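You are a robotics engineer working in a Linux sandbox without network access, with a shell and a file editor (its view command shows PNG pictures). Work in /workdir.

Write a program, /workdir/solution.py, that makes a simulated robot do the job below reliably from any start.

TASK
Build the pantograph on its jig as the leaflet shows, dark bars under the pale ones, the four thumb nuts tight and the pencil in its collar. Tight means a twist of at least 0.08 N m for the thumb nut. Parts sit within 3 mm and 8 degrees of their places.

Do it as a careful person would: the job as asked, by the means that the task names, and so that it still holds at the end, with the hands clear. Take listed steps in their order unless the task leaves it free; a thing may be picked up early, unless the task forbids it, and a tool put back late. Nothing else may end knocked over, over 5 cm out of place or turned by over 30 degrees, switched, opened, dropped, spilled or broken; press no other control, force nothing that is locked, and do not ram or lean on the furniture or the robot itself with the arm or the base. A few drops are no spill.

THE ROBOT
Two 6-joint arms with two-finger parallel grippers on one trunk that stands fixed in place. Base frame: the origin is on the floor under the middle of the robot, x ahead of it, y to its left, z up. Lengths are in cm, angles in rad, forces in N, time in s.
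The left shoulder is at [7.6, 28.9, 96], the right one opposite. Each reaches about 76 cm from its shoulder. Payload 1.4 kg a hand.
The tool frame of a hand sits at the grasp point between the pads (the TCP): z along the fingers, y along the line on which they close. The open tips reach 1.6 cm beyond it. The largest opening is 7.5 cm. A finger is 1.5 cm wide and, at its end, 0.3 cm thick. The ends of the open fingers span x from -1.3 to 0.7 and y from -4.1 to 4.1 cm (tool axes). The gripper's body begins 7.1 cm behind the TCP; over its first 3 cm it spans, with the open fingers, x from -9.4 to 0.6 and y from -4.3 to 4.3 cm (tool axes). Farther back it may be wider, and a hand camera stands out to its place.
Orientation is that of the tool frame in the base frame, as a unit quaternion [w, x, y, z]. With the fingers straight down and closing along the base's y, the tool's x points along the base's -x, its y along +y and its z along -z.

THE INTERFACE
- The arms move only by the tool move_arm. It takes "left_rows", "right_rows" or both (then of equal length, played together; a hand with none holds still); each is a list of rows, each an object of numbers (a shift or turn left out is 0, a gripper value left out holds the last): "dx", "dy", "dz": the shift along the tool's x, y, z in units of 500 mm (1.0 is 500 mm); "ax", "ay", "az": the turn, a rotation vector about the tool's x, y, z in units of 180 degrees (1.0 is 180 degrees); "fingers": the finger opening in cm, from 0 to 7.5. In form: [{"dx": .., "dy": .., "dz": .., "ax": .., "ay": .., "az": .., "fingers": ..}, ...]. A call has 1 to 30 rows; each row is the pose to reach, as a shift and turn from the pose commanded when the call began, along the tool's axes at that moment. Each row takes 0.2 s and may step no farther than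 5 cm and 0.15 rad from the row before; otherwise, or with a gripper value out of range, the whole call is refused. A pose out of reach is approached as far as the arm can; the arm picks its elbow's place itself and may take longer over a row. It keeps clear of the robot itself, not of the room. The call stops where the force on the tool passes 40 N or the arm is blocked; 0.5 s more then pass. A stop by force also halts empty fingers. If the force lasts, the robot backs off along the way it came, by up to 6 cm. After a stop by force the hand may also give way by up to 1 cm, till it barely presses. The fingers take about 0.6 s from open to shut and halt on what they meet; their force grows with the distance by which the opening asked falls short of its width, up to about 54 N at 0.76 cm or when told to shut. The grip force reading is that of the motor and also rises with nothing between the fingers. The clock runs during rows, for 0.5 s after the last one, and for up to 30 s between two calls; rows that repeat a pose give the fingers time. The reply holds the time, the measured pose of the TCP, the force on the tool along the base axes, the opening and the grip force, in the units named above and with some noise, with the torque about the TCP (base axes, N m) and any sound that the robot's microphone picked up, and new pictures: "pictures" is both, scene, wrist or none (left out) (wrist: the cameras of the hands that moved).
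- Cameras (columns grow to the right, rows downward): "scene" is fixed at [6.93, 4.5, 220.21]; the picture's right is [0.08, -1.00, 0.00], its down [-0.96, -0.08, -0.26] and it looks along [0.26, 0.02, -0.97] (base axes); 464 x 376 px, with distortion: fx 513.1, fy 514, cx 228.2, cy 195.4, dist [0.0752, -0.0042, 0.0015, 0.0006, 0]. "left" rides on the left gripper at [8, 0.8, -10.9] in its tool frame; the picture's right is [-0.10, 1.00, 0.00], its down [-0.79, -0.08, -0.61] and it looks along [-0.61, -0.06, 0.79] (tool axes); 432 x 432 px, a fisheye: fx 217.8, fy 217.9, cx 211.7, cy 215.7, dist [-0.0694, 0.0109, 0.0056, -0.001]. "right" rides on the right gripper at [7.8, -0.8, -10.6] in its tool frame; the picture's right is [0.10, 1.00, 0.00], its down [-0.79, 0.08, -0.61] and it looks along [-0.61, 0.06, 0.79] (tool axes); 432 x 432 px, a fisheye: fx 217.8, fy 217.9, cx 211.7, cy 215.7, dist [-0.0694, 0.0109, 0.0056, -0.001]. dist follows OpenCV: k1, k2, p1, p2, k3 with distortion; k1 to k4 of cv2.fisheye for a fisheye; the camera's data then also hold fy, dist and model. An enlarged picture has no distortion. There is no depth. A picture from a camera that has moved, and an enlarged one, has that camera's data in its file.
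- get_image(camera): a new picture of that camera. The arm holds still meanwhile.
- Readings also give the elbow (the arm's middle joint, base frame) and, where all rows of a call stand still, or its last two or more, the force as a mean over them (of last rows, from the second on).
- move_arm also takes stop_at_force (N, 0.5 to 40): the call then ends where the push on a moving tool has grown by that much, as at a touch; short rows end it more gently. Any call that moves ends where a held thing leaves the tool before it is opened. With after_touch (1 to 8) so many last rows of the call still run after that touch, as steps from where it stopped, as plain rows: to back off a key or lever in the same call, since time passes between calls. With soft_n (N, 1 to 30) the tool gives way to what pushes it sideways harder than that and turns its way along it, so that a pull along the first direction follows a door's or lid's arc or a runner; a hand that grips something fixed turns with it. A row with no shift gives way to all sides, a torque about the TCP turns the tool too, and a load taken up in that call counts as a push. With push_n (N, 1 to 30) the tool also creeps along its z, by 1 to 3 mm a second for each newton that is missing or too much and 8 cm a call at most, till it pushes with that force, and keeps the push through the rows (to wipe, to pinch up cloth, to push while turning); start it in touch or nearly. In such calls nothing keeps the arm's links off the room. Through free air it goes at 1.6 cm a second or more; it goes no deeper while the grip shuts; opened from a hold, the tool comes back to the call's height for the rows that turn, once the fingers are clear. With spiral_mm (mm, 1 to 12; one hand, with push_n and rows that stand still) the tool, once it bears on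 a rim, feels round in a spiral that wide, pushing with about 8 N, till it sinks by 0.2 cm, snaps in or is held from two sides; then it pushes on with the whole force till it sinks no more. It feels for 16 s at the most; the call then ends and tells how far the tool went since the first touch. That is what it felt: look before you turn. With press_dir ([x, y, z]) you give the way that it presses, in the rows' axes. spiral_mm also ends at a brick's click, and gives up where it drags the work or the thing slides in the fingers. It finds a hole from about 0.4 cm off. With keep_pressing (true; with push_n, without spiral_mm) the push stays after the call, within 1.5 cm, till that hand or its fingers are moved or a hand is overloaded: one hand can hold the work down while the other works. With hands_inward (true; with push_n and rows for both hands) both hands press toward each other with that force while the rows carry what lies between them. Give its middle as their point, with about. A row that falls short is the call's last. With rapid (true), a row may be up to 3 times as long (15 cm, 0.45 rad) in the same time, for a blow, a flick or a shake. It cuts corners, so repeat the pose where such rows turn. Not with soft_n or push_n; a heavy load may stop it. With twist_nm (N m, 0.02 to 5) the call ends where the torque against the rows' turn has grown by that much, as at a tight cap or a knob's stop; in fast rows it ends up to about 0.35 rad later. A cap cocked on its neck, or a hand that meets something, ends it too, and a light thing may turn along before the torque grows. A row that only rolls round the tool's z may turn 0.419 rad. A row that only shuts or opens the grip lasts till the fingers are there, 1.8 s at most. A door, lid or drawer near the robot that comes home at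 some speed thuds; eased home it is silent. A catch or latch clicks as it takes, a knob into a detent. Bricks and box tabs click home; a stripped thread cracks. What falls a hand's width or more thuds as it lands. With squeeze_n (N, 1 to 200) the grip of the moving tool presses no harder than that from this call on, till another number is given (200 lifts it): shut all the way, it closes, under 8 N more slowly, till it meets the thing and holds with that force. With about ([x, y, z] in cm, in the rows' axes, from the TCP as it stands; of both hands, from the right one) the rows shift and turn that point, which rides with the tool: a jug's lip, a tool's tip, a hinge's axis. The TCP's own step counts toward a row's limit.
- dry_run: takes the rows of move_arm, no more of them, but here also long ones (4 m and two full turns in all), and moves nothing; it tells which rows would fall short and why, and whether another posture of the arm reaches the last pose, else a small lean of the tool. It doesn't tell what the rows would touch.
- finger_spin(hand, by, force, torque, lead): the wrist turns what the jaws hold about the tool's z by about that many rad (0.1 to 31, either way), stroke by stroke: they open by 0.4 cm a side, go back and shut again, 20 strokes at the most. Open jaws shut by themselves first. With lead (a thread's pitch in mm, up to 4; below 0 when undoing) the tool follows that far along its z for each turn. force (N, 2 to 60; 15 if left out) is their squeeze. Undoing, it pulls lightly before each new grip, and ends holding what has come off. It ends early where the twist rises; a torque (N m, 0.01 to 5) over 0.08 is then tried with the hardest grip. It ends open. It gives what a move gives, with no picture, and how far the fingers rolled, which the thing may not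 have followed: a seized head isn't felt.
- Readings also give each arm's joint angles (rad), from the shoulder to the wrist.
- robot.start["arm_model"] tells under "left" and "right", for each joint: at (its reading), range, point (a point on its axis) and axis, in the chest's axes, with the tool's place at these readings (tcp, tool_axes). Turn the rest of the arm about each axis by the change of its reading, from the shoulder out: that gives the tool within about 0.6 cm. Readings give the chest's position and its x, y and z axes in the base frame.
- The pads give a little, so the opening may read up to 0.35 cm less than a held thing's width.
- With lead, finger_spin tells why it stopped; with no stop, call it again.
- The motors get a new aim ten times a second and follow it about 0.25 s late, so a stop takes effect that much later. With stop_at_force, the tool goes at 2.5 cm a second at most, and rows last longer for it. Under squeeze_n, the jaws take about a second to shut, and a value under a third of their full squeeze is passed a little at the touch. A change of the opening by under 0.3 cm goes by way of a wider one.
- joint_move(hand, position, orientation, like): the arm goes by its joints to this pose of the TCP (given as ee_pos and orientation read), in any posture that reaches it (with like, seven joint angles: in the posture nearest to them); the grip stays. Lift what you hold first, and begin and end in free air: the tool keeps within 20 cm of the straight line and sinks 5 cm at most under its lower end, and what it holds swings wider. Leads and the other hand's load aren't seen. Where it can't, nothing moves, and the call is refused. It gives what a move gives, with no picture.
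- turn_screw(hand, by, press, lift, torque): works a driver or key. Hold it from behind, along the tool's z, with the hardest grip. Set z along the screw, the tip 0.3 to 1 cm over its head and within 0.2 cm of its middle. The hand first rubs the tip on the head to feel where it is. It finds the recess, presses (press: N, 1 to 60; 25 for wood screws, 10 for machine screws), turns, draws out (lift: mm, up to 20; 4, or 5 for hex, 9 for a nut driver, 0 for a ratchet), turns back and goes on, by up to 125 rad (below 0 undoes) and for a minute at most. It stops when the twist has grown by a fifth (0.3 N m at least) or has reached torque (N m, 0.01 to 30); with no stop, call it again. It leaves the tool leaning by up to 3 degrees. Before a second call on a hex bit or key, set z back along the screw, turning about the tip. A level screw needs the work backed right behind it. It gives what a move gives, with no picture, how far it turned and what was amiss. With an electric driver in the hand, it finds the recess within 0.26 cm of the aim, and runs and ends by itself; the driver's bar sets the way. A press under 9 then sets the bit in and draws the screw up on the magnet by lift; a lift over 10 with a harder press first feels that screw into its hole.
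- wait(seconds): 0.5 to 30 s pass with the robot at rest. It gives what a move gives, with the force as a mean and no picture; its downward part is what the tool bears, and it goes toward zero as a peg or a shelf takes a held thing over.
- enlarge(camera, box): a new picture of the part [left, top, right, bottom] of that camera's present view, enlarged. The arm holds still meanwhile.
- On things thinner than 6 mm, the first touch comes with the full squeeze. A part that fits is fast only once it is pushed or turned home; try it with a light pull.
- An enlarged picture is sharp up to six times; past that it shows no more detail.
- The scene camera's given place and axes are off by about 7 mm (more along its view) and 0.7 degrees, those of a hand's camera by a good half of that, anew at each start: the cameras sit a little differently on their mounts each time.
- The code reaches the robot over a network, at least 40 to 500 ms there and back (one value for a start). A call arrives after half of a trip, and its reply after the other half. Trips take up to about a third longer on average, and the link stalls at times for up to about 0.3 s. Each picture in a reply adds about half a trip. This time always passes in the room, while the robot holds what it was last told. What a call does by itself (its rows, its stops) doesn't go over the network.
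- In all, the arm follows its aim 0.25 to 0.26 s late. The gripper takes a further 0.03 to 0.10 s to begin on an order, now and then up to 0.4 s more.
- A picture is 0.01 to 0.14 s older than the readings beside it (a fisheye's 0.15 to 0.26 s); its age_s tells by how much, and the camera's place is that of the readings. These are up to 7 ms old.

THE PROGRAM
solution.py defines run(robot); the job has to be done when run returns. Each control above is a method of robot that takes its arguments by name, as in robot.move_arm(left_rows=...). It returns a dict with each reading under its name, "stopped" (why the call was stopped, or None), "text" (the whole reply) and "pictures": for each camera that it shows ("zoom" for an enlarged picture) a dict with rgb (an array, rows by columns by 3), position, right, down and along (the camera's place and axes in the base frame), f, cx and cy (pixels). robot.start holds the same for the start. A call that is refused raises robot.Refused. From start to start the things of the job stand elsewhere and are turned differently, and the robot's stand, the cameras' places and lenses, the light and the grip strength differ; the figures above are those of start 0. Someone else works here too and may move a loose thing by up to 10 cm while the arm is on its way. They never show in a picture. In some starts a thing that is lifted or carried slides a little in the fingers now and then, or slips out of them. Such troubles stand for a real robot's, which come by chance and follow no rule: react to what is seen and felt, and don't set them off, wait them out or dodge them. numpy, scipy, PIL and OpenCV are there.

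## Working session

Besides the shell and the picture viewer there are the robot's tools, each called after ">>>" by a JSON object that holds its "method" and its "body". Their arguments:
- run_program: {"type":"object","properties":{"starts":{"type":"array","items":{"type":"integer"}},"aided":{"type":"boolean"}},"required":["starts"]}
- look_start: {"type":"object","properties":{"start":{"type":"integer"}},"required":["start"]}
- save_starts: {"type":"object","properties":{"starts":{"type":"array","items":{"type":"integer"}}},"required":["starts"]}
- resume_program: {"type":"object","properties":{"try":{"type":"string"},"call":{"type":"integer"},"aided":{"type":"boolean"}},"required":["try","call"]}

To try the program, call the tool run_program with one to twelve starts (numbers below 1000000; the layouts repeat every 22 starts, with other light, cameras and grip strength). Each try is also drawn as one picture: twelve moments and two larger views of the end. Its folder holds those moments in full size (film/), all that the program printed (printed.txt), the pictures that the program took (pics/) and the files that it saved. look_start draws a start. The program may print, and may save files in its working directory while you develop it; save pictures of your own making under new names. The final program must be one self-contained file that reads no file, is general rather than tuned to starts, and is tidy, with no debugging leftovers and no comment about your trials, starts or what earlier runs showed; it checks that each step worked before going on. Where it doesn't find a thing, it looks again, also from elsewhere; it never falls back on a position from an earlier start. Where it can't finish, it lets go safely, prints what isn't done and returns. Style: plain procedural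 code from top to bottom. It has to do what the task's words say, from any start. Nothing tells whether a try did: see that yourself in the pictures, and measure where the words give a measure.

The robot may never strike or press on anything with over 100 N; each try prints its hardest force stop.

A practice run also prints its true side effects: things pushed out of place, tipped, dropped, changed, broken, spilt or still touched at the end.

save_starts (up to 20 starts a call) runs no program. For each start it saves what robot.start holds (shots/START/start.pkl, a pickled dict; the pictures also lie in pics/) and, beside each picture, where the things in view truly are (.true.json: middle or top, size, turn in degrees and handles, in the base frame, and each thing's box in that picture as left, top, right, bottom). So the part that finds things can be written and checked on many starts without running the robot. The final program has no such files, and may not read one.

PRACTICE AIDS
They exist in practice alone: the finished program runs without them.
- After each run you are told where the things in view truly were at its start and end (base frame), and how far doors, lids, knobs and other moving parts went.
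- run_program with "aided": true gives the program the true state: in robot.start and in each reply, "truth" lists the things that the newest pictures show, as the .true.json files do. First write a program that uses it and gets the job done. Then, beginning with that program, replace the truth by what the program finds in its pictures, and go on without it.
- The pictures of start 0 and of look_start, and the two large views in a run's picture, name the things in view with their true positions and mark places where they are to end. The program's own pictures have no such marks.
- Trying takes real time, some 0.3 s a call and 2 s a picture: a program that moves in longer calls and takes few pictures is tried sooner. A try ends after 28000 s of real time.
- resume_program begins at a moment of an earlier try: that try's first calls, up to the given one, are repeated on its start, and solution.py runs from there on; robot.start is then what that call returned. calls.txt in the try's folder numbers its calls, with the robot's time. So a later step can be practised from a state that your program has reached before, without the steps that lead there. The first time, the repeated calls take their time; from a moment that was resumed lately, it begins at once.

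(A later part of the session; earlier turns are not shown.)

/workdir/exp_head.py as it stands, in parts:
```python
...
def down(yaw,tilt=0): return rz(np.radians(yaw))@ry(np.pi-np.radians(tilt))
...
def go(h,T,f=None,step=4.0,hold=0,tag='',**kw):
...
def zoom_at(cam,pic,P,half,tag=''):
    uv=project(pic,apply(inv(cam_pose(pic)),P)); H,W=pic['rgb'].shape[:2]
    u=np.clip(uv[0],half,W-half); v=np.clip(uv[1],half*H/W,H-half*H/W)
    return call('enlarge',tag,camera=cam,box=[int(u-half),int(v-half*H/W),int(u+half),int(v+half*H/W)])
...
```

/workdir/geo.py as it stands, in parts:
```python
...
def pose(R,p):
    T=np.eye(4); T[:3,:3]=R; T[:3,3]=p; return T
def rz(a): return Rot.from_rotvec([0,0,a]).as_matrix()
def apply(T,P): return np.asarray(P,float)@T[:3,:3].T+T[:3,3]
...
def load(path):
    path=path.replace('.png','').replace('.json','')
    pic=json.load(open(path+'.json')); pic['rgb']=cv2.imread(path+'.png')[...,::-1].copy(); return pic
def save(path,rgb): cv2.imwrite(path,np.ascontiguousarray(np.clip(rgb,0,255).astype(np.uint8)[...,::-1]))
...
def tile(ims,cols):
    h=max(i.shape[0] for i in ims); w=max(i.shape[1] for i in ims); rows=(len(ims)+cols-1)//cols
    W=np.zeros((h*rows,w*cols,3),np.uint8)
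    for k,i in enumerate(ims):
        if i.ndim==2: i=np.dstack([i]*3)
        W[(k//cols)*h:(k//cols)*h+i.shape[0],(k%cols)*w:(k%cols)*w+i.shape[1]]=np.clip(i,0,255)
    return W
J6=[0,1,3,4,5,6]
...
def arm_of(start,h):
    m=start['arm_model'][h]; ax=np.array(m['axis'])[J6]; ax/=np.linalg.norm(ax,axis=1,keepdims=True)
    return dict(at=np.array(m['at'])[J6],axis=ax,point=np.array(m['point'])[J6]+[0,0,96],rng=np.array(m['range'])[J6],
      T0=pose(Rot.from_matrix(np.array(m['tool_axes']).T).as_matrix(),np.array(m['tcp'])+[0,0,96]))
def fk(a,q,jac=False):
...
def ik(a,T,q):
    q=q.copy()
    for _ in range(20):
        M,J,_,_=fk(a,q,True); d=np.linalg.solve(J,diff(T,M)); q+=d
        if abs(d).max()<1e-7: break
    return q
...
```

View /workdir/tmp/a.png

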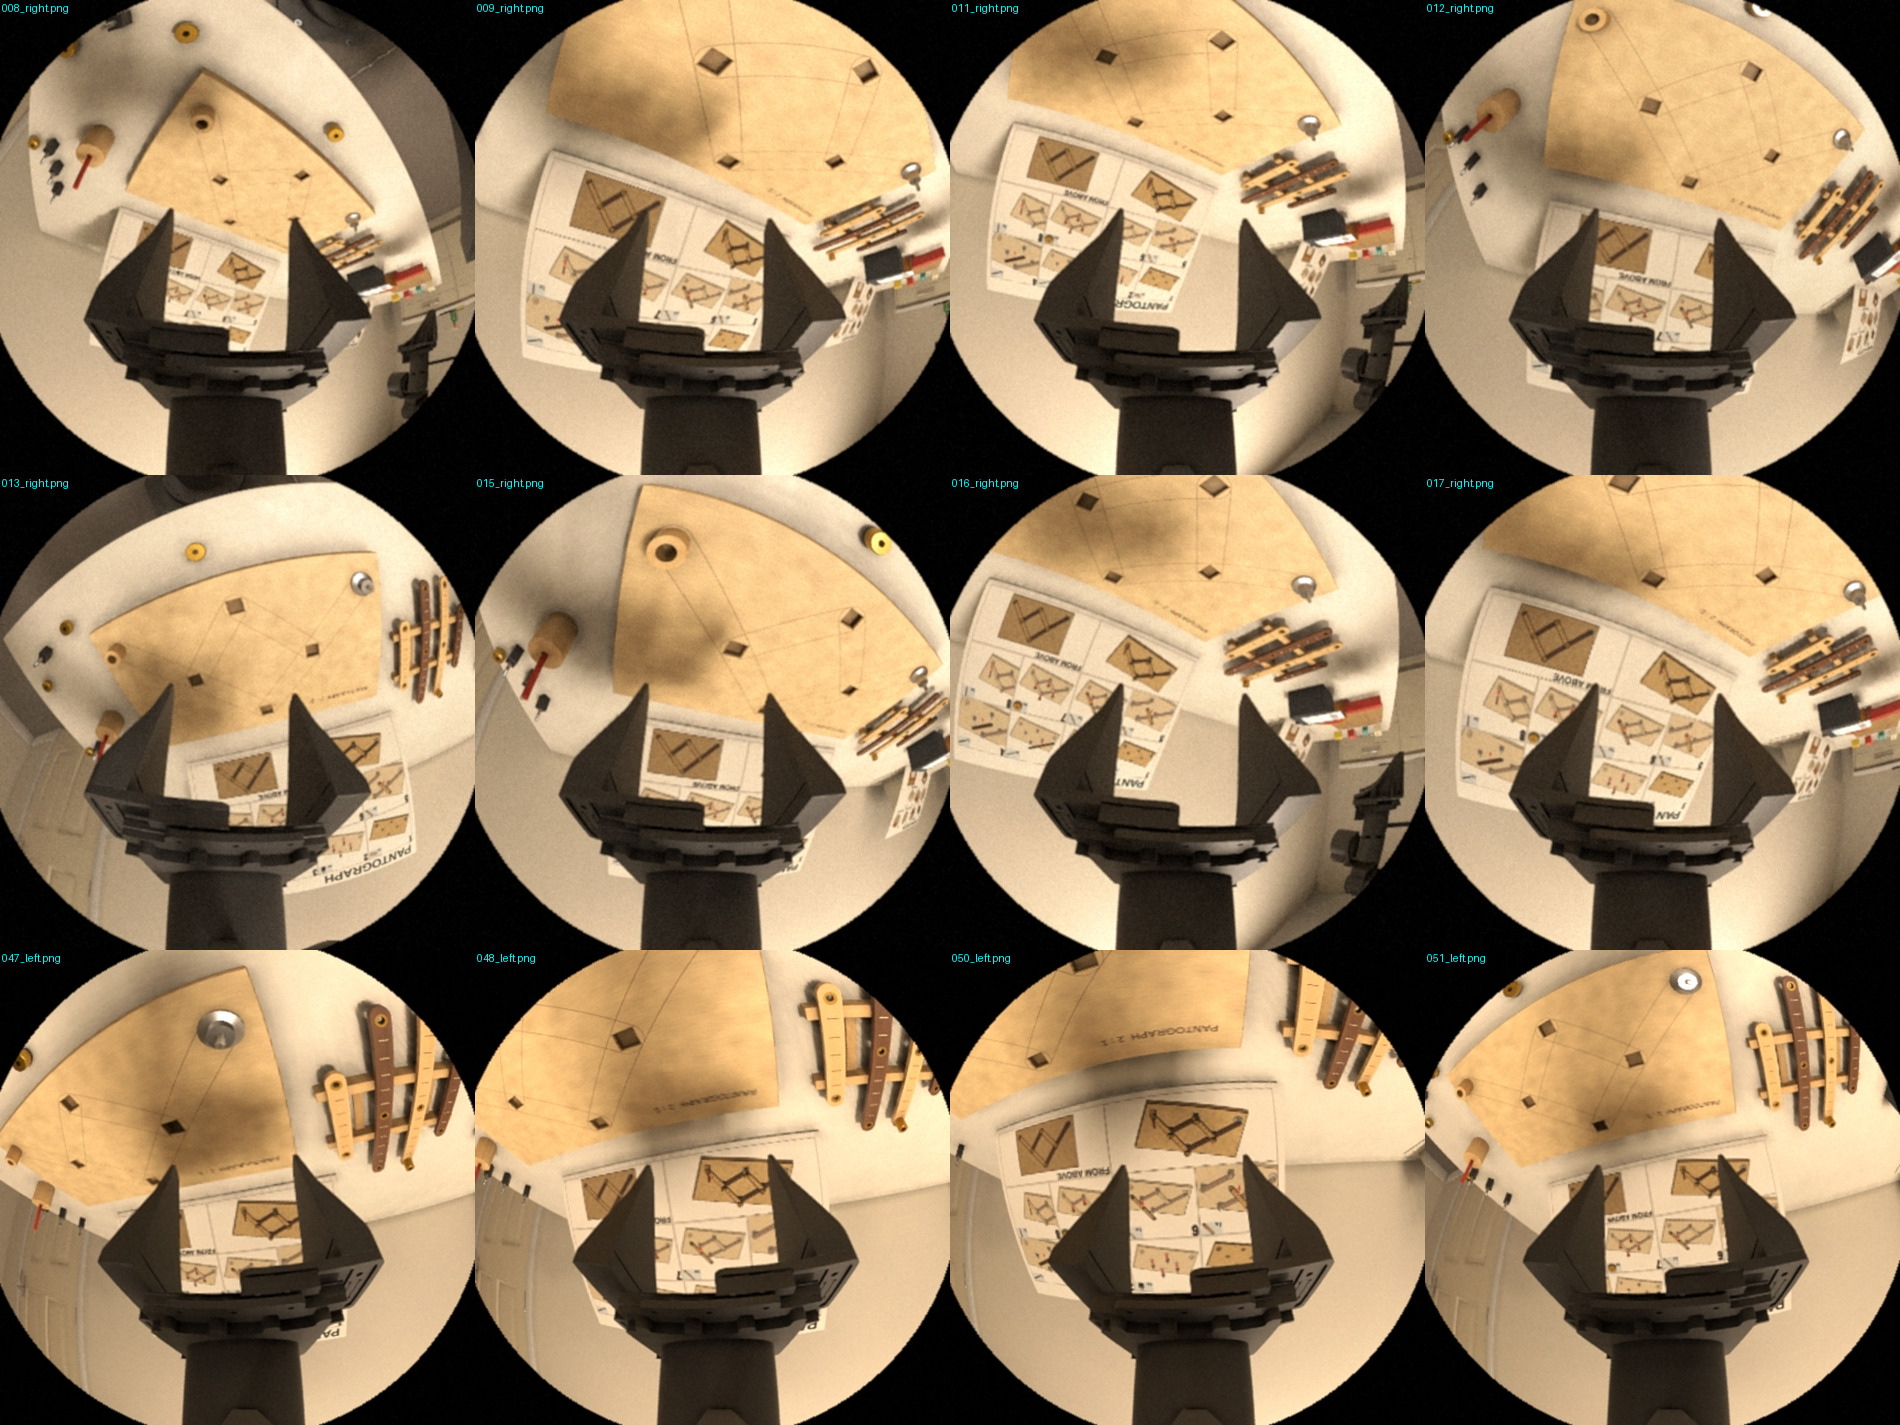

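```bash
cd /workdir && sed -n '/^J6=/,$p' geo.py | grep -v "^def read\|q=list(r\[h" >> exp_head.py; cat exp_head.py > solution.py; cat >> solution.py <<'EOF'
def body(robot):
    tr=robot.start['truth']; sc=robot.start['pictures']['scene']
    j=[t for t in tr if 'jig' in t['name']][0]; J=pose(rz(np.radians(j['yaw'])),[*j['centre'][:2],74])
    for p in ([-15.6,-8,3],[15.6,-8,3],[0,-8,2],[0,8,2],[8,0,2],[-8,0,2]): zoom_at('scene',sc,apply(J,p),30,'jig')
    for t in tr:
        if 'bar' in t['name']:
            for s in (-1,1): zoom_at('scene',sc,np.array(t['centre'])+rz(np.radians(t['yaw']))[:,0]*s*(t['size'][0]/2-2),36,t['name'])
        elif 'jig' not in t['name']: zoom_at('scene',sc,t['centre'],30 if 'pencil' in t['name'] else 18,t['name'])
    h='right'; a=arm_of(robot.start,h)
    go(h,pose(down(0,10),[46,-28,92]))
    q0=ik(a,S[h],np.array(S['last'][h+'_joint angles'])[J6])
    w=np.radians([0.3,1,-1,0.7,0.6,0.6])
    for x in list(np.arange(0,4,.15))+list(np.arange(4,-3,-.15))+list(np.arange(-3,3,.3)):
        go(h,fk(a,q0+w*x),tag='ramp')
EOF
```

```text
(no output)
```

>>> {"method": "run_program", "body": {"starts": [11,10,18,3], "aided": true}}

```text
start 11: the program ran to its end; ended at 99 s after 120 calls; force stops 0; side effects: none; picture: runs/006_start11/film.png
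truly, at the start (base frame, cm): pantograph jig middle [52.0, 0.3, 76.5], turned 88.0 degrees; pivot post middle [44.4, -26.7, 76.3], turned -60.0 degrees; pivot post middle [42.8, -31.8, 76.3], turned 128.0 degrees; pivot post middle [51.1, -21.3, 76.3], turned -33.0 degrees; pivot post middle [56.6, -25.6, 76.3], turned 54.0 degrees; long dark bar middle [50.3, 35.2, 75.7], turned 14.0 degrees; short dark bar middle [47.9, 44.9, 75.7], turned 14.0 degrees; short pale bar middle [51.5, 30.3, 75.7], turned 14.0 degrees; long pale bar middle [49.1, 40.0, 76.4], turned 14.0 degrees; red pencil stub middle [63.3, -22.5, 78.7], turned 94.0 degrees; thumb nut middle [38.8, -26.1, 74.7], turned -119.0 degrees; thumb nut middle [52.3, -31.1, 74.7], turned -96.0 degrees; thumb nut middle [31.3, -29.7, 74.7], turned 99.0 degrees; thumb nut middle [32.1, -19.3, 74.7], turned -109.0 degrees; bar rest middle [49.7, 37.6, 74.7], turned -76.0 degrees
truly, at the end (base frame, cm): pantograph jig middle [52.0, 0.3, 76.5], turned 88.0 degrees; pivot post middle [44.4, -26.7, 76.3], turned -60.0 degrees; pivot post middle [42.8, -31.8, 76.3], turned 128.0 degrees; pivot post middle [51.1, -21.3, 76.3], turned -33.0 degrees; pivot post middle [56.6, -25.6, 76.3], turned 54.0 degrees; long dark bar middle [50.3, 35.2, 75.7], turned 14.0 degrees; short dark bar middle [47.9, 44.9, 75.7], turned 14.0 degrees; short pale bar middle [51.5, 30.3, 75.7], turned 14.0 degrees; long pale bar middle [49.1, 40.0, 76.4], turned 14.0 degrees; red pencil stub middle [63.3, -22.5, 78.7], turned 94.0 degrees; thumb nut middle [38.8, -26.1, 74.7], turned -119.0 degrees; thumb nut middle [52.3, -31.1, 74.7], turned -96.0 degrees; thumb nut middle [31.3, -29.7, 74.7], turned 99.0 degrees; thumb nut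 middle [32.1, -19.3, 74.7], turned -109.0 degrees; pencil block middle [63.3, -22.5, 76.0], turned 94.0 degrees; bar rest middle [49.7, 37.6, 74.7], turned -76.0 degrees
0.15  0.19 -0.66] [-0.5  1.7 -0.1] F [3.0, 0.5, 0.4] [-0.05, 0.02, -0.05] w 7.5 0.0 None
103 right ramp [ 45.75 -28.2   92.54] err [-0.18  0.16 -0.59] [-0.4  1.5  0. ] F [2.0, -0.1, 0.1] [-0.02, 0.03, -0.03] w 7.5 0.0 None
104 right ramp [ 45.78 -28.18  92.47] err [-0.21  0.13 -0.52] [-0.2  1.3  0.2] F [0.5, -0.5, -1.0] [-0.01, 0.02, -0.01] w 7.5 0.1 None
105 right ramp [ 45.82 -28.15  92.41] err [-0.24  0.09 -0.46] [-0.1  1.1  0.3] F [0.5, 1.4, -1.0] [-0.03, 0.02, -0.03] w 7.5 0.0 None
106 right ramp [ 45.85 -28.13  92.34] err [-0.27  0.08 -0.38] [0.1 0.9 0.3] F [-0.9, -0.6, -0.4] [0.01, -0.01, -0.01] w 7.5 0.1 None
107 right ramp [ 45.88 -28.1   92.27] err [-0.29  0.05 -0.31] [0.2 0.7 0.4] F [-0.6, -0.7, -2.0] [0.02, -0.02, 0.02] w 7.5 0.0 None
108 right ramp [ 45.91 -28.08  92.2 ] err [-0.31  0.1  -0.24] [0.4 0.5 0.6] F [-2.2, -0.1, -0.4] [0.04, 0.01, 0.01] w 7.5 0.1 None
109 right ramp [ 45.94 -28.05  92.14] err [-0.09  0.14  0.05] [ 0.4 -0.3  0.9] F [-3.6, -0.7, -1.9] [0.01, -0.05, 0.06] w 7.5 0.0 None
110 right ramp [ 45.97 -28.03  92.07] err [-0.13  0.12  0.13] [ 0.5 -0.4  0.7] F [-3.3, -0.6, -1.2] [0.04, -0.03, 0.03] w 7.5 0.1 None
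111 right ramp [ 46. -28.  92.] err [-0.13  0.05  0.31] [ 0.5 -0.7  0.7] F [-4.3, -0.6, -1.6] [0.01, -0.03, 0.02] w 7.5 0.0 None
112 right ramp [ 46.03 -27.97  91.93] err [-0.17  0.03  0.36] [ 0.6 -0.6  0.7] F [-3.2, -0.7, -1.7] [0.05, -0.04, 0.04] w 7.5 0.1 None
113 right ramp [ 46.06 -27.95  91.86] err [-0.19  0.02  0.43] [ 0.7 -1.   0.8] F [-3.2, -0.1, -1.4] [0.02, 0.01, 0.07] w 7.5 0.1 None
114 right ramp [ 46.09 -27.92  91.79] err [-0.06 -0.07  0.39] [ 0.6 -0.8  0.6] F [-3.6, -0.9, -1.2] [0.03, -0.02, 0.04] w 7.5 0.0 None
115 right ramp [ 46.12 -27.9   91.73] err [-0.07 -0.08  0.45] [ 0.7 -0.9  0.6] F [-4.2, -0.8, -1.3] [0.04, -0.01, 0.03] w 7.5 0.0 None
116 right ramp [ 46.15 -27.87  91.66] err [-0.09 -0.17  0.31] [ 0.6 -0.8  0.6] F [-3.6, -0.8, -0.6] [0.04, -0.03, 0.03] w 7.5 0.0 None
117 right ramp [ 46.17 -27.84  91.59] err [-0.08 -0.18  0.37] [ 0.6 -0.9  0.7] F [-4.3, -1.2, -1.1] [0.03, -0.02, 0.02] w 7.5 0.1 None
118 right ramp [ 46.2  -27.82  91.52] err [ 0.02 -0.23  0.46] [ 0.6 -0.8  0.7] F [-3.5, -0.2, -1.1] [0.02, -0.08, 0.06] w 7.5 0.0 None
119 right ramp [ 46.23 -27.79  91.45] err [-0.02 -0.23  0.53] [ 0.7 -1.   0.8] F [-2.8, -0.9, -0.8] [0.07, -0.04, 0.06] w 7.5 0.1 None
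120 right ramp [ 46.26 -27.76  91.38] err [-0.08 -0.23  0.37] [ 0.6 -0.6  0.3] F [-4.8, -1.0, -0.6] [0.0, -0.01, 0.03] w 7.5 0.0 None

start 10: the program ran to its end; ended at 81 s after 121 calls; force stops 0; side effects: none; picture: runs/006_start10/film.png
truly, at the start (base frame, cm): pantograph jig middle [45.7, -3.0, 76.5], turned -90.0 degrees; pivot post middle [54.3, -36.1, 76.3], turned 42.0 degrees; pivot post middle [33.0, -31.7, 76.3], turned -53.0 degrees; pivot post middle [65.1, -34.3, 76.3], turned -60.0 degrees; pivot post middle [58.9, -34.8, 76.3], turned 132.0 degrees; long dark bar middle [50.3, 25.8, 75.7], turned 8.0 degrees; short dark bar middle [48.9, 35.7, 75.7], turned 8.0 degrees; short pale bar middle [51.0, 20.9, 75.7], turned 8.0 degrees; long pale bar middle [49.6, 30.8, 76.4], turned 8.0 degrees; red pencil stub middle [49.7, -28.3, 78.7], turned 80.0 degrees; thumb nut middle [31.6, -25.1, 74.7], turned -138.0 degrees; thumb nut middle [30.7, -5.1, 74.7], turned 93.0 degrees; thumb nut middle [55.3, -40.0, 74.7], turned -84.0 degrees; thumb nut middle [37.9, -36.5, 74.7], turned -148.0 degrees; address label middle [49.2, 54.5, 81.5], turned -90.0 degrees; bar rest middle [50.0, 28.3, 74.7], turned -82.0 degrees
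truly, at the end (base frame, cm): pantograph jig middle [45.7, -3.0, 76.5], turned -90.0 degrees; pivot post middle [54.3, -36.1, 76.3], turned 42.0 degrees; pivot post middle [33.0, -31.7, 76.3], turned -53.0 degrees; pivot post middle [65.1, -34.3, 76.3], turned -60.0 degrees; pivot post middle [58.9, -34.8, 76.3], turned 132.0 degrees; long dark bar middle [50.3, 25.8, 75.7], turned 8.0 degrees; short dark bar middle [48.9, 35.7, 75.7], turned 8.0 degrees; short pale bar middle [51.0, 20.9, 75.7], turned 8.0 degrees; long pale bar middle [49.6, 30.8, 76.4], turned 8.0 degrees; red pencil stub middle [49.7, -28.3, 78.7], turned 80.0 degrees; thumb nut middle [31.6, -25.1, 74.7], turned -138.0 degrees; thumb nut middle [30.7, -5.1, 74.7], turned 93.0 degrees; thumb nut middle [55.3, -40.0, 74.7], turned -84.0 degrees; thumb nut middle [37.9, -36.5, 74.7], turned -148.0 degrees; pencil block middle [49.7, -28.4, 76.0], turned 80.0 degrees; address label middle [49.2, 54.5, 81.5], turned -90.0 degrees
8.23  92.61] err [-0.08  0.17 -0.61] [-0.4  1.6 -0.3] F [4.1, -0.1, 1.1] [-0.04, 0.03, -0.02] w 7.5 0.1 None
104 right ramp [ 45.75 -28.2   92.54] err [-0.11  0.12 -0.55] [-0.3  1.4 -0.2] F [3.6, 0.4, 0.2] [-0.01, 0.01, 0.0] w 7.5 0.1 None
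105 right ramp [ 45.78 -28.18  92.47] err [-0.15  0.15 -0.48] [-0.2  1.2 -0.1] F [2.9, -0.3, 0.3] [-0.03, 0.02, 0.02] w 7.5 0.2 None
106 right ramp [ 45.82 -28.15  92.41] err [-0.18  0.08 -0.42] [0.  1.  0.1] F [1.6, 0.4, -1.0] [0.04, 0.01, 0.0] w 7.5 0.1 None
107 right ramp [ 45.85 -28.13  92.34] err [-0.21  0.07 -0.35] [0.1 0.8 0.2] F [0.7, 0.0, -1.4] [-0.02, -0.02, -0.02] w 7.5 0.0 None
108 right ramp [ 45.88 -28.1   92.27] err [-0.24  0.04 -0.28] [0.2 0.6 0.3] F [-0.7, 0.6, -0.4] [-0.03, -0.02, 0.0] w 7.5 0.0 None
109 right ramp [ 45.91 -28.08  92.2 ] err [-0.26  0.06 -0.21] [0.4 0.4 0.4] F [-1.9, -1.2, -1.4] [0.04, -0.03, 0.03] w 7.5 0.0 None
110 right ramp [ 45.94 -28.05  92.14] err [-0.26  0.07 -0.16] [0.5 0.2 0.6] F [-1.7, 0.2, -0.6] [0.01, 0.0, 0.04] w 7.5 0.0 None
111 right ramp [ 45.97 -28.03  92.07] err [-0.28  0.1  -0.09] [ 0.7 -0.   0.8] F [-2.7, 0.3, -1.5] [0.02, -0.02, 0.04] w 7.5 0.0 None
112 right ramp [ 46. -28.  92.] err [-0.3   0.09 -0.02] [ 0.8 -0.2  0.9] F [-3.7, -0.1, -1.3] [0.0, -0.03, 0.04] w 7.5 0.0 None
113 right ramp [ 46.03 -27.97  91.93] err [-0.17 -0.01  0.34] [ 0.6 -0.6  0.6] F [-3.9, 0.4, -0.9] [0.05, -0.02, 0.03] w 7.5 0.0 None
114 right ramp [ 46.06 -27.95  91.86] err [-0.18 -0.07  0.45] [ 0.6 -1.   0.7] F [-3.8, 0.3, -0.7] [0.03, -0.02, -0.01] w 7.5 0.1 None
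115 right ramp [ 46.09 -27.92  91.79] err [-0.17 -0.08  0.53] [ 0.5 -1.   0.8] F [-4.5, -0.2, -1.4] [0.02, -0.05, 0.05] w 7.5 0.0 None
116 right ramp [ 46.12 -27.9   91.73] err [-0.22 -0.06  0.45] [ 0.6 -0.6  0.5] F [-4.2, 0.3, -1.9] [0.02, -0.07, 0.04] w 7.5 0.1 None
117 right ramp [ 46.15 -27.87  91.66] err [-0.25 -0.06  0.5 ] [ 0.7 -0.7  0.7] F [-4.6, -0.1, -1.0] [0.0, -0.04, 0.06] w 7.5 0.0 None
118 right ramp [ 46.17 -27.84  91.59] err [-0.19 -0.07  0.43] [ 0.7 -0.8  0.8] F [-4.5, -0.4, -0.8] [0.04, -0.05, 0.04] w 7.5 0.0 None
119 right ramp [ 46.2  -27.82  91.52] err [-0.14 -0.05  0.51] [ 0.6 -0.8  0.4] F [-4.1, -0.5, -1.7] [0.01, -0.04, 0.03] w 7.5 0.1 None
120 right ramp [ 46.23 -27.79  91.45] err [-0.19 -0.11  0.48] [ 0.6 -0.9  0.4] F [-4.2, -0.5, -0.5] [-0.02, -0.06, 0.06] w 7.5 0.2 None
121 right ramp [ 46.26 -27.76  91.38] err [-0.08 -0.16  0.42] [ 0.6 -0.7  0.6] F [-4.1, -0.5, -1.2] [0.02, -0.05, 0.08] w 7.5 0.2 None

start 18: the program ran to its end; ended at 79 s after 120 calls; force stops 0; side effects: none; picture: runs/006_start18/film.png
truly, at the start (base frame, cm): pantograph jig middle [50.7, -3.0, 76.5], turned -90.0 degrees; pivot post middle [63.2, -30.6, 76.3], turned 132.0 degrees; pivot post middle [41.7, -27.2, 76.3], turned 141.0 degrees; pivot post middle [32.0, -36.8, 76.3], turned -144.0 degrees; pivot post middle [39.9, -37.6, 76.3], turned 40.0 degrees; long dark bar middle [51.3, 27.0, 75.7], turned -32.0 degrees; short dark bar middle [56.7, 35.4, 75.7], turned -32.0 degrees; short pale bar middle [48.6, 22.8, 75.7], turned -32.0 degrees; long pale bar middle [54.0, 31.2, 76.4], turned -32.0 degrees; red pencil stub middle [55.7, -31.1, 78.7], turned 115.0 degrees; thumb nut middle [35.2, 1.0, 74.7], turned -58.0 degrees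; thumb nut middle [37.6, -25.8, 74.7], turned 88.0 degrees; thumb nut middle [75.5, -34.5, 74.7], turned -123.0 degrees; thumb nut middle [35.8, -7.5, 74.7], turned -161.0 degrees; address label middle [54.2, 54.5, 81.5], turned -90.0 degrees; pencil block middle [55.7, -31.2, 76.0], turned 115.0 degrees
truly, at the end (base frame, cm): pantograph jig middle [50.7, -3.0, 76.5], turned -90.0 degrees; pivot post middle [63.2, -30.6, 76.3], turned 132.0 degrees; pivot post middle [41.7, -27.2, 76.3], turned 141.0 degrees; pivot post middle [32.0, -36.8, 76.3], turned -144.0 degrees; pivot post middle [39.9, -37.6, 76.3], turned 40.0 degrees; long dark bar middle [51.3, 27.0, 75.7], turned -32.0 degrees; short dark bar middle [56.7, 35.4, 75.7], turned -32.0 degrees; short pale bar middle [48.6, 22.8, 75.7], turned -32.0 degrees; long pale bar middle [54.0, 31.2, 76.4], turned -32.0 degrees; red pencil stub middle [55.7, -31.1, 78.7], turned 115.0 degrees; thumb nut middle [35.2, 1.0, 74.7], turned -58.0 degrees; thumb nut middle [37.6, -25.8, 74.7], turned 88.0 degrees; thumb nut middle [75.5, -34.5, 74.7], turned -123.0 degrees; thumb nut middle [35.8, -7.5, 74.7], turned -161.0 degrees; pencil block middle [55.7, -31.2, 76.0], turned 115.0 degrees; bar rest middle [52.7, 29.1, 74.7], turned -122.0 degrees
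.61] err [-0.24  0.24 -0.59] [-0.5  1.4 -0.4] F [4.1, 0.6, 0.5] [0.0, 0.03, -0.02] w 7.5 0.1 None
103 right ramp [ 45.75 -28.2   92.54] err [-0.27  0.2  -0.53] [-0.4  1.2 -0.3] F [1.7, 0.3, -0.4] [0.0, 0.01, -0.08] w 7.5 0.1 None
104 right ramp [ 45.78 -28.18  92.47] err [-0.3   0.17 -0.46] [-0.3  1.  -0.2] F [0.7, 0.8, -0.2] [0.01, 0.04, 0.03] w 7.5 0.0 None
105 right ramp [ 45.82 -28.15  92.41] err [-0.33  0.14 -0.4 ] [-0.2  0.9 -0.1] F [-0.9, 0.2, -0.8] [0.01, -0.01, -0.02] w 7.5 0.0 None
106 right ramp [ 45.85 -28.13  92.34] err [-0.36  0.12 -0.32] [-0.   0.6  0. ] F [-1.2, 0.0, 0.1] [0.02, 0.03, 0.0] w 7.5 0.1 None
107 right ramp [ 45.88 -28.1   92.27] err [-0.38  0.12 -0.25] [0.1 0.4 0.2] F [-3.1, 0.3, -1.7] [0.01, -0.02, -0.02] w 7.5 0.1 None
108 right ramp [ 45.91 -28.08  92.2 ] err [-0.3   0.09 -0.09] [0.3 0.1 0.3] F [-2.9, 0.4, -1.6] [0.03, -0.01, 0.02] w 7.5 0.0 None
109 right ramp [ 45.94 -28.05  92.14] err [-0.1   0.09  0.22] [ 0.3 -0.6  0.4] F [-3.3, -0.5, -1.0] [0.01, -0.04, 0.04] w 7.5 0.2 None
110 right ramp [ 45.97 -28.03  92.07] err [-0.12  0.07  0.29] [ 0.5 -0.8  0.5] F [-3.0, -0.7, 0.1] [0.01, -0.04, 0.03] w 7.5 0.2 None
111 right ramp [ 46. -28.  92.] err [-0.06  0.07  0.42] [ 0.6 -1.   0.7] F [-3.8, -0.2, -0.3] [0.01, 0.0, 0.03] w 7.5 0.0 None
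112 right ramp [ 46.03 -27.97  91.93] err [ 0.02 -0.04  0.36] [ 0.4 -1.   0.7] F [-3.7, -0.6, -1.0] [0.0, -0.02, 0.03] w 7.5 0.1 None
113 right ramp [ 46.06 -27.95  91.86] err [-0.05 -0.05  0.42] [ 0.4 -1.1  0.6] F [-3.5, -0.2, -0.8] [0.07, -0.03, 0.03] w 7.5 0.0 None
114 right ramp [ 46.09 -27.92  91.79] err [-0.07 -0.06  0.41] [ 0.6 -1.2  0.7] F [-4.5, -0.3, -1.3] [0.03, -0.05, 0.04] w 7.5 0.0 None
115 right ramp [ 46.12 -27.9   91.73] err [-0.03 -0.09  0.46] [ 0.6 -1.1  0.5] F [-4.2, 0.2, -0.6] [0.01, -0.05, 0.06] w 7.5 0.1 None
116 right ramp [ 46.15 -27.87  91.66] err [-0.04 -0.2   0.46] [ 0.5 -0.9  0.4] F [-4.1, -1.0, -1.2] [0.03, -0.06, 0.05] w 7.5 0.1 None
117 right ramp [ 46.17 -27.84  91.59] err [-0.1  -0.23  0.45] [ 0.6 -0.9  0.6] F [-4.4, -1.3, -1.1] [0.01, -0.05, 0.02] w 7.5 0.2 None
118 right ramp [ 46.2  -27.82  91.52] err [-0.08 -0.26  0.45] [ 0.7 -1.1  0.6] F [-3.5, -1.5, -1.5] [0.02, -0.04, 0.04] w 7.5 0.0 None
119 right ramp [ 46.23 -27.79  91.45] err [-0.05 -0.17  0.43] [ 0.4 -1.   0.6] F [-4.1, -0.4, -2.4] [0.03, -0.02, 0.05] w 7.5 0.0 None
120 right ramp [ 46.26 -27.76  91.38] err [-0.12 -0.21  0.43] [ 0.6 -0.9  0.7] F [-4.0, -0.5, -1.7] [0.02, -0.07, 0.03] w 7.5 0.1 None

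start 3: the program ran to its end; ended at 95 s after 121 calls; force stops 0; side effects: none; picture: runs/006_start3/film.png
truly, at the start (base frame, cm): pantograph jig middle [40.7, -3.0, 76.5], turned -90.0 degrees; pivot post middle [23.9, -30.3, 76.3], turned -138.0 degrees; pivot post middle [39.2, -26.2, 76.3], turned -73.0 degrees; pivot post middle [32.1, -35.4, 76.3], turned 115.0 degrees; pivot post middle [22.5, -24.1, 76.3], turned -28.0 degrees; long dark bar middle [34.9, 26.8, 75.7], turned -3.0 degrees; short dark bar middle [35.5, 36.8, 75.7], turned -3.0 degrees; short pale bar middle [34.6, 21.8, 75.7], turned -3.0 degrees; long pale bar middle [35.2, 31.8, 76.4], turned -3.0 degrees; red pencil stub middle [50.0, -27.6, 78.7], turned 84.0 degrees; thumb nut middle [25.7, -13.1, 74.7], turned 37.0 degrees; thumb nut middle [23.1, 3.1, 74.7], turned -71.0 degrees; thumb nut middle [58.7, -21.5, 74.7], turned 144.0 degrees; thumb nut middle [43.2, -28.6, 74.7], turned -26.0 degrees; pencil block middle [50.0, -27.7, 76.0], turned 84.0 degrees; bar rest middle [35.0, 29.3, 74.7], turned -93.0 degrees
truly, at the end (base frame, cm): pantograph jig middle [40.7, -3.0, 76.5], turned -90.0 degrees; pivot post middle [23.9, -30.3, 76.3], turned -138.0 degrees; pivot post middle [39.2, -26.2, 76.3], turned -73.0 degrees; pivot post middle [32.1, -35.4, 76.3], turned 115.0 degrees; pivot post middle [22.5, -24.1, 76.3], turned -28.0 degrees; long dark bar middle [34.9, 26.8, 75.7], turned -3.0 degrees; short dark bar middle [35.5, 36.8, 75.7], turned -3.0 degrees; short pale bar middle [34.6, 21.8, 75.7], turned -3.0 degrees; long pale bar middle [35.2, 31.8, 76.4], turned -3.0 degrees; red pencil stub middle [50.0, -27.6, 78.7], turned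 84.0 degrees; thumb nut middle [25.7, -13.1, 74.7], turned 37.0 degrees; thumb nut middle [23.1, 3.1, 74.7], turned -71.0 degrees; thumb nut middle [58.7, -21.5, 74.7], turned 144.0 degrees; thumb nut middle [43.2, -28.6, 74.7], turned -26.0 degrees; pencil block middle [50.0, -27.7, 76.0], turned 84.0 degrees; bar rest middle [35.0, 29.3, 74.7], turned -93.0 degrees
14 -0.72] [-0.4  1.4 -0.1] F [3.8, -0.2, 0.1] [0.01, 0.02, -0.04] w 7.49 0.1 None
104 right ramp [ 45.75 -28.2   92.54] err [-0.05  0.1  -0.66] [-0.3  1.2  0. ] F [4.3, 1.2, 1.6] [-0.03, 0.06, -0.04] w 7.49 0.0 None
105 right ramp [ 45.78 -28.18  92.47] err [-0.09  0.08 -0.61] [-0.2  1.1  0.2] F [1.7, 1.3, -0.7] [0.0, 0.03, -0.03] w 7.49 0.0 None
106 right ramp [ 45.82 -28.15  92.41] err [-0.13  0.05 -0.56] [-0.1  0.9  0.3] F [0.6, -0.5, -0.2] [-0.03, 0.03, -0.01] w 7.49 0.0 None
107 right ramp [ 45.85 -28.13  92.34] err [-0.15  0.07 -0.49] [0.1 0.7 0.4] F [-2.6, -0.1, -1.2] [0.04, -0.06, -0.01] w 7.49 0.0 None
108 right ramp [ 45.88 -28.1   92.27] err [-0.17  0.09 -0.41] [0.2 0.5 0.6] F [-2.6, -0.3, -1.4] [0.0, -0.01, 0.01] w 7.49 0.2 None
109 right ramp [ 45.91 -28.08  92.2 ] err [-0.14  0.13 -0.17] [0.4 0.1 0.8] F [-2.6, -0.4, -0.9] [0.0, -0.02, 0.03] w 7.49 0.0 None
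110 right ramp [ 45.94 -28.05  92.14] err [-0.19  0.1  -0.09] [ 0.5 -0.   0.9] F [-3.9, 0.3, -1.7] [-0.01, -0.04, 0.05] w 7.49 0.1 None
111 right ramp [ 45.97 -28.03  92.07] err [-0.13  0.07  0.25] [ 0.7 -0.4  0.9] F [-3.3, -0.5, -1.8] [0.03, -0.04, 0.05] w 7.49 0.0 None
112 right ramp [ 46. -28.  92.] err [-0.21  0.03  0.32] [ 0.8 -0.3  1. ] F [-3.3, 0.3, -1.1] [0.01, -0.01, 0.0] w 7.49 0.1 None
113 right ramp [ 46.03 -27.97  91.93] err [-0.06  0.    0.51] [ 0.7 -0.8  0.7] F [-3.7, -0.8, -0.7] [0.0, -0.04, 0.0] w 7.49 0.0 None
114 right ramp [ 46.06 -27.95  91.86] err [-0.17 -0.05  0.59] [ 0.6 -0.7  0.7] F [-3.9, -0.8, 0.0] [0.05, 0.0, 0.03] w 7.49 0.1 None
115 right ramp [ 46.09 -27.92  91.79] err [-0.17 -0.09  0.43] [ 0.8 -0.6  0.7] F [-4.2, -0.8, -1.0] [0.06, -0.02, 0.08] w 7.49 0.0 None
116 right ramp [ 46.12 -27.9   91.73] err [-0.04 -0.09  0.42] [ 1.  -0.7  0.7] F [-4.2, -0.8, -1.4] [0.04, -0.06, 0.08] w 7.49 0.1 None
117 right ramp [ 46.15 -27.87  91.66] err [-0.1  -0.16  0.5 ] [ 0.7 -0.7  0.7] F [-3.7, -1.4, -0.8] [0.01, 0.01, 0.07] w 7.49 0.0 None
118 right ramp [ 46.17 -27.84  91.59] err [-0.12 -0.16  0.5 ] [ 0.9 -0.7  0.6] F [-3.6, -1.8, -1.0] [0.03, -0.04, 0.05] w 7.49 0.1 None
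119 right ramp [ 46.2  -27.82  91.52] err [-0.14 -0.04  0.52] [ 0.7 -0.9  0.7] F [-4.0, -0.9, -0.9] [0.06, -0.04, 0.04] w 7.49 0.1 None
120 right ramp [ 46.23 -27.79  91.45] err [-0.09 -0.03  0.53] [ 0.7 -0.8  0.5] F [-4.1, -0.3, -1.1] [0.07, -0.03, 0.01] w 7.49 0.1 None
121 right ramp [ 46.26 -27.76  91.38] err [-0.12 -0.08  0.45] [ 0.8 -0.7  0.6] F [-4.1, 0.0, -0.9] [0.04, -0.03, 0.06] w 7.49 0.0 None
```

```bash
cd /workdir; cat >> geo.py <<'EOF'
def plot(series,w=600,h=330,title=''):
    im=np.full((h,w,3),255,np.uint8); X=np.concatenate([s[0] for s in series]); Y=np.concatenate([s[1] for s in series])
    x0,x1,y0,y1=X.min(),X.max()+1e-9,Y.min(),Y.max()+1e-9
    cols=[(200,0,0),(0,130,0),(0,0,220),(200,120,0),(150,0,150),(0,150,150),(0,0,0),(120,120,120)]
    for k,s in enumerate(series):
        P=np.stack([45+(np.array(s[0])-x0)/(x1-x0)*(w-55),h-20-(np.array(s[1])-y0)/(y1-y0)*(h-40)],1).astype(np.int32)
        if len(s)<3: cv2.polylines(im,[P],False,cols[k%8],1,cv2.LINE_AA)
        for p in P: cv2.circle(im,tuple(map(int,p)),2,cols[k%8],-1)
    for t,p in ((f'{y1:.2f}',(0,25)),(f'{y0:.2f}',(0,h-20)),(f'{x0:.2f}',(40,h-5)),(f'{x1:.2f}',(w-50,h-5)),(title,(w//3,12))): cv2.putText(im,t,p,0,.4,(0,0,0))
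    return im
EOF
python3 -c "
from geo import *
import glob
D=[]
for run in sorted(glob.glob('runs/006*')):
  L=pickle.load(open(f'{run}/log.pkl','rb')); h='right'
  print(run,sum(l['wall'] for l in L),np.mean([l['wall'] for l in L if l['tag']=='ramp']),np.mean([l['wall'] for l in L if l['name']=='enlarge']))
  a=arm_of(L[0]['r'],h); Q=[];C=[]
  for l in L:
        if l['tag']=='ramp':
            q=np.array(l['r'][h+'_joint angles'])[J6]; Q.append(q); C.append(ik(a,l['cmd'][h],q))
  Q=np.degrees(Q);C=np.degrees(C); D.append((C-C[0],Q-C[0]))
save('tmp/a.png',tile([plot([(C[:,j],Q[:,j]) for C,Q in D],title=f'joint {j}') for j in range(6)],3))
"
```

```text
runs/006_start10 125.65491366386414 1.1044646171813315 0.761090718782865
runs/006_start11 135.90951132774353 1.141296886383219 1.0098392677307129
runs/006_start18 124.94654393196106 1.112787368449759 0.7810123920440674
runs/006_start3 134.88580679893494 1.1511779592392293 0.9172101204211895
```

View /workdir/tmp/a.png

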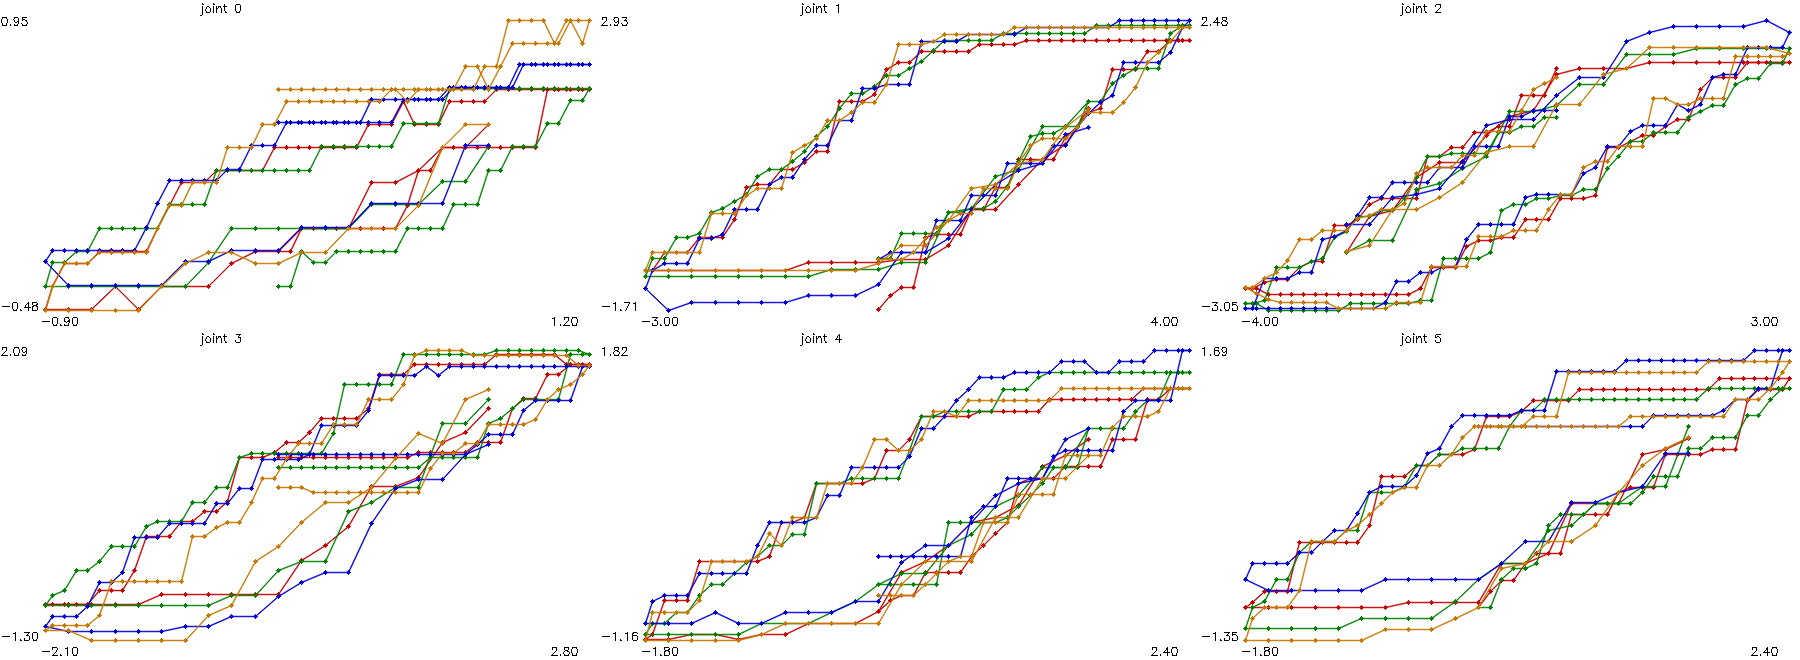

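```bash
cd /workdir && python3 -c "
from geo import *
ims=[]
for run,sel in (('006_start11',[1,2,3,7,9,11,17,18,19,20,23,24]),('006_start18',[1,2,3,4,8,9,10,19]),('006_start3',[1,13,17,18,22])):
  L=pickle.load(open(f'runs/{run}/log.pkl','rb'))
  for k in sel:
    im=L[k]['r']['pictures']['zoom']['rgb'].copy()[:,42:422].copy(); cv2.putText(im,f'{run[9:]}:{k}',(2,12),0,.45,(0,255,255)); ims.append(im)
save('tmp/a.png',tile(ims,5))
"
```

```text
(no output)
```

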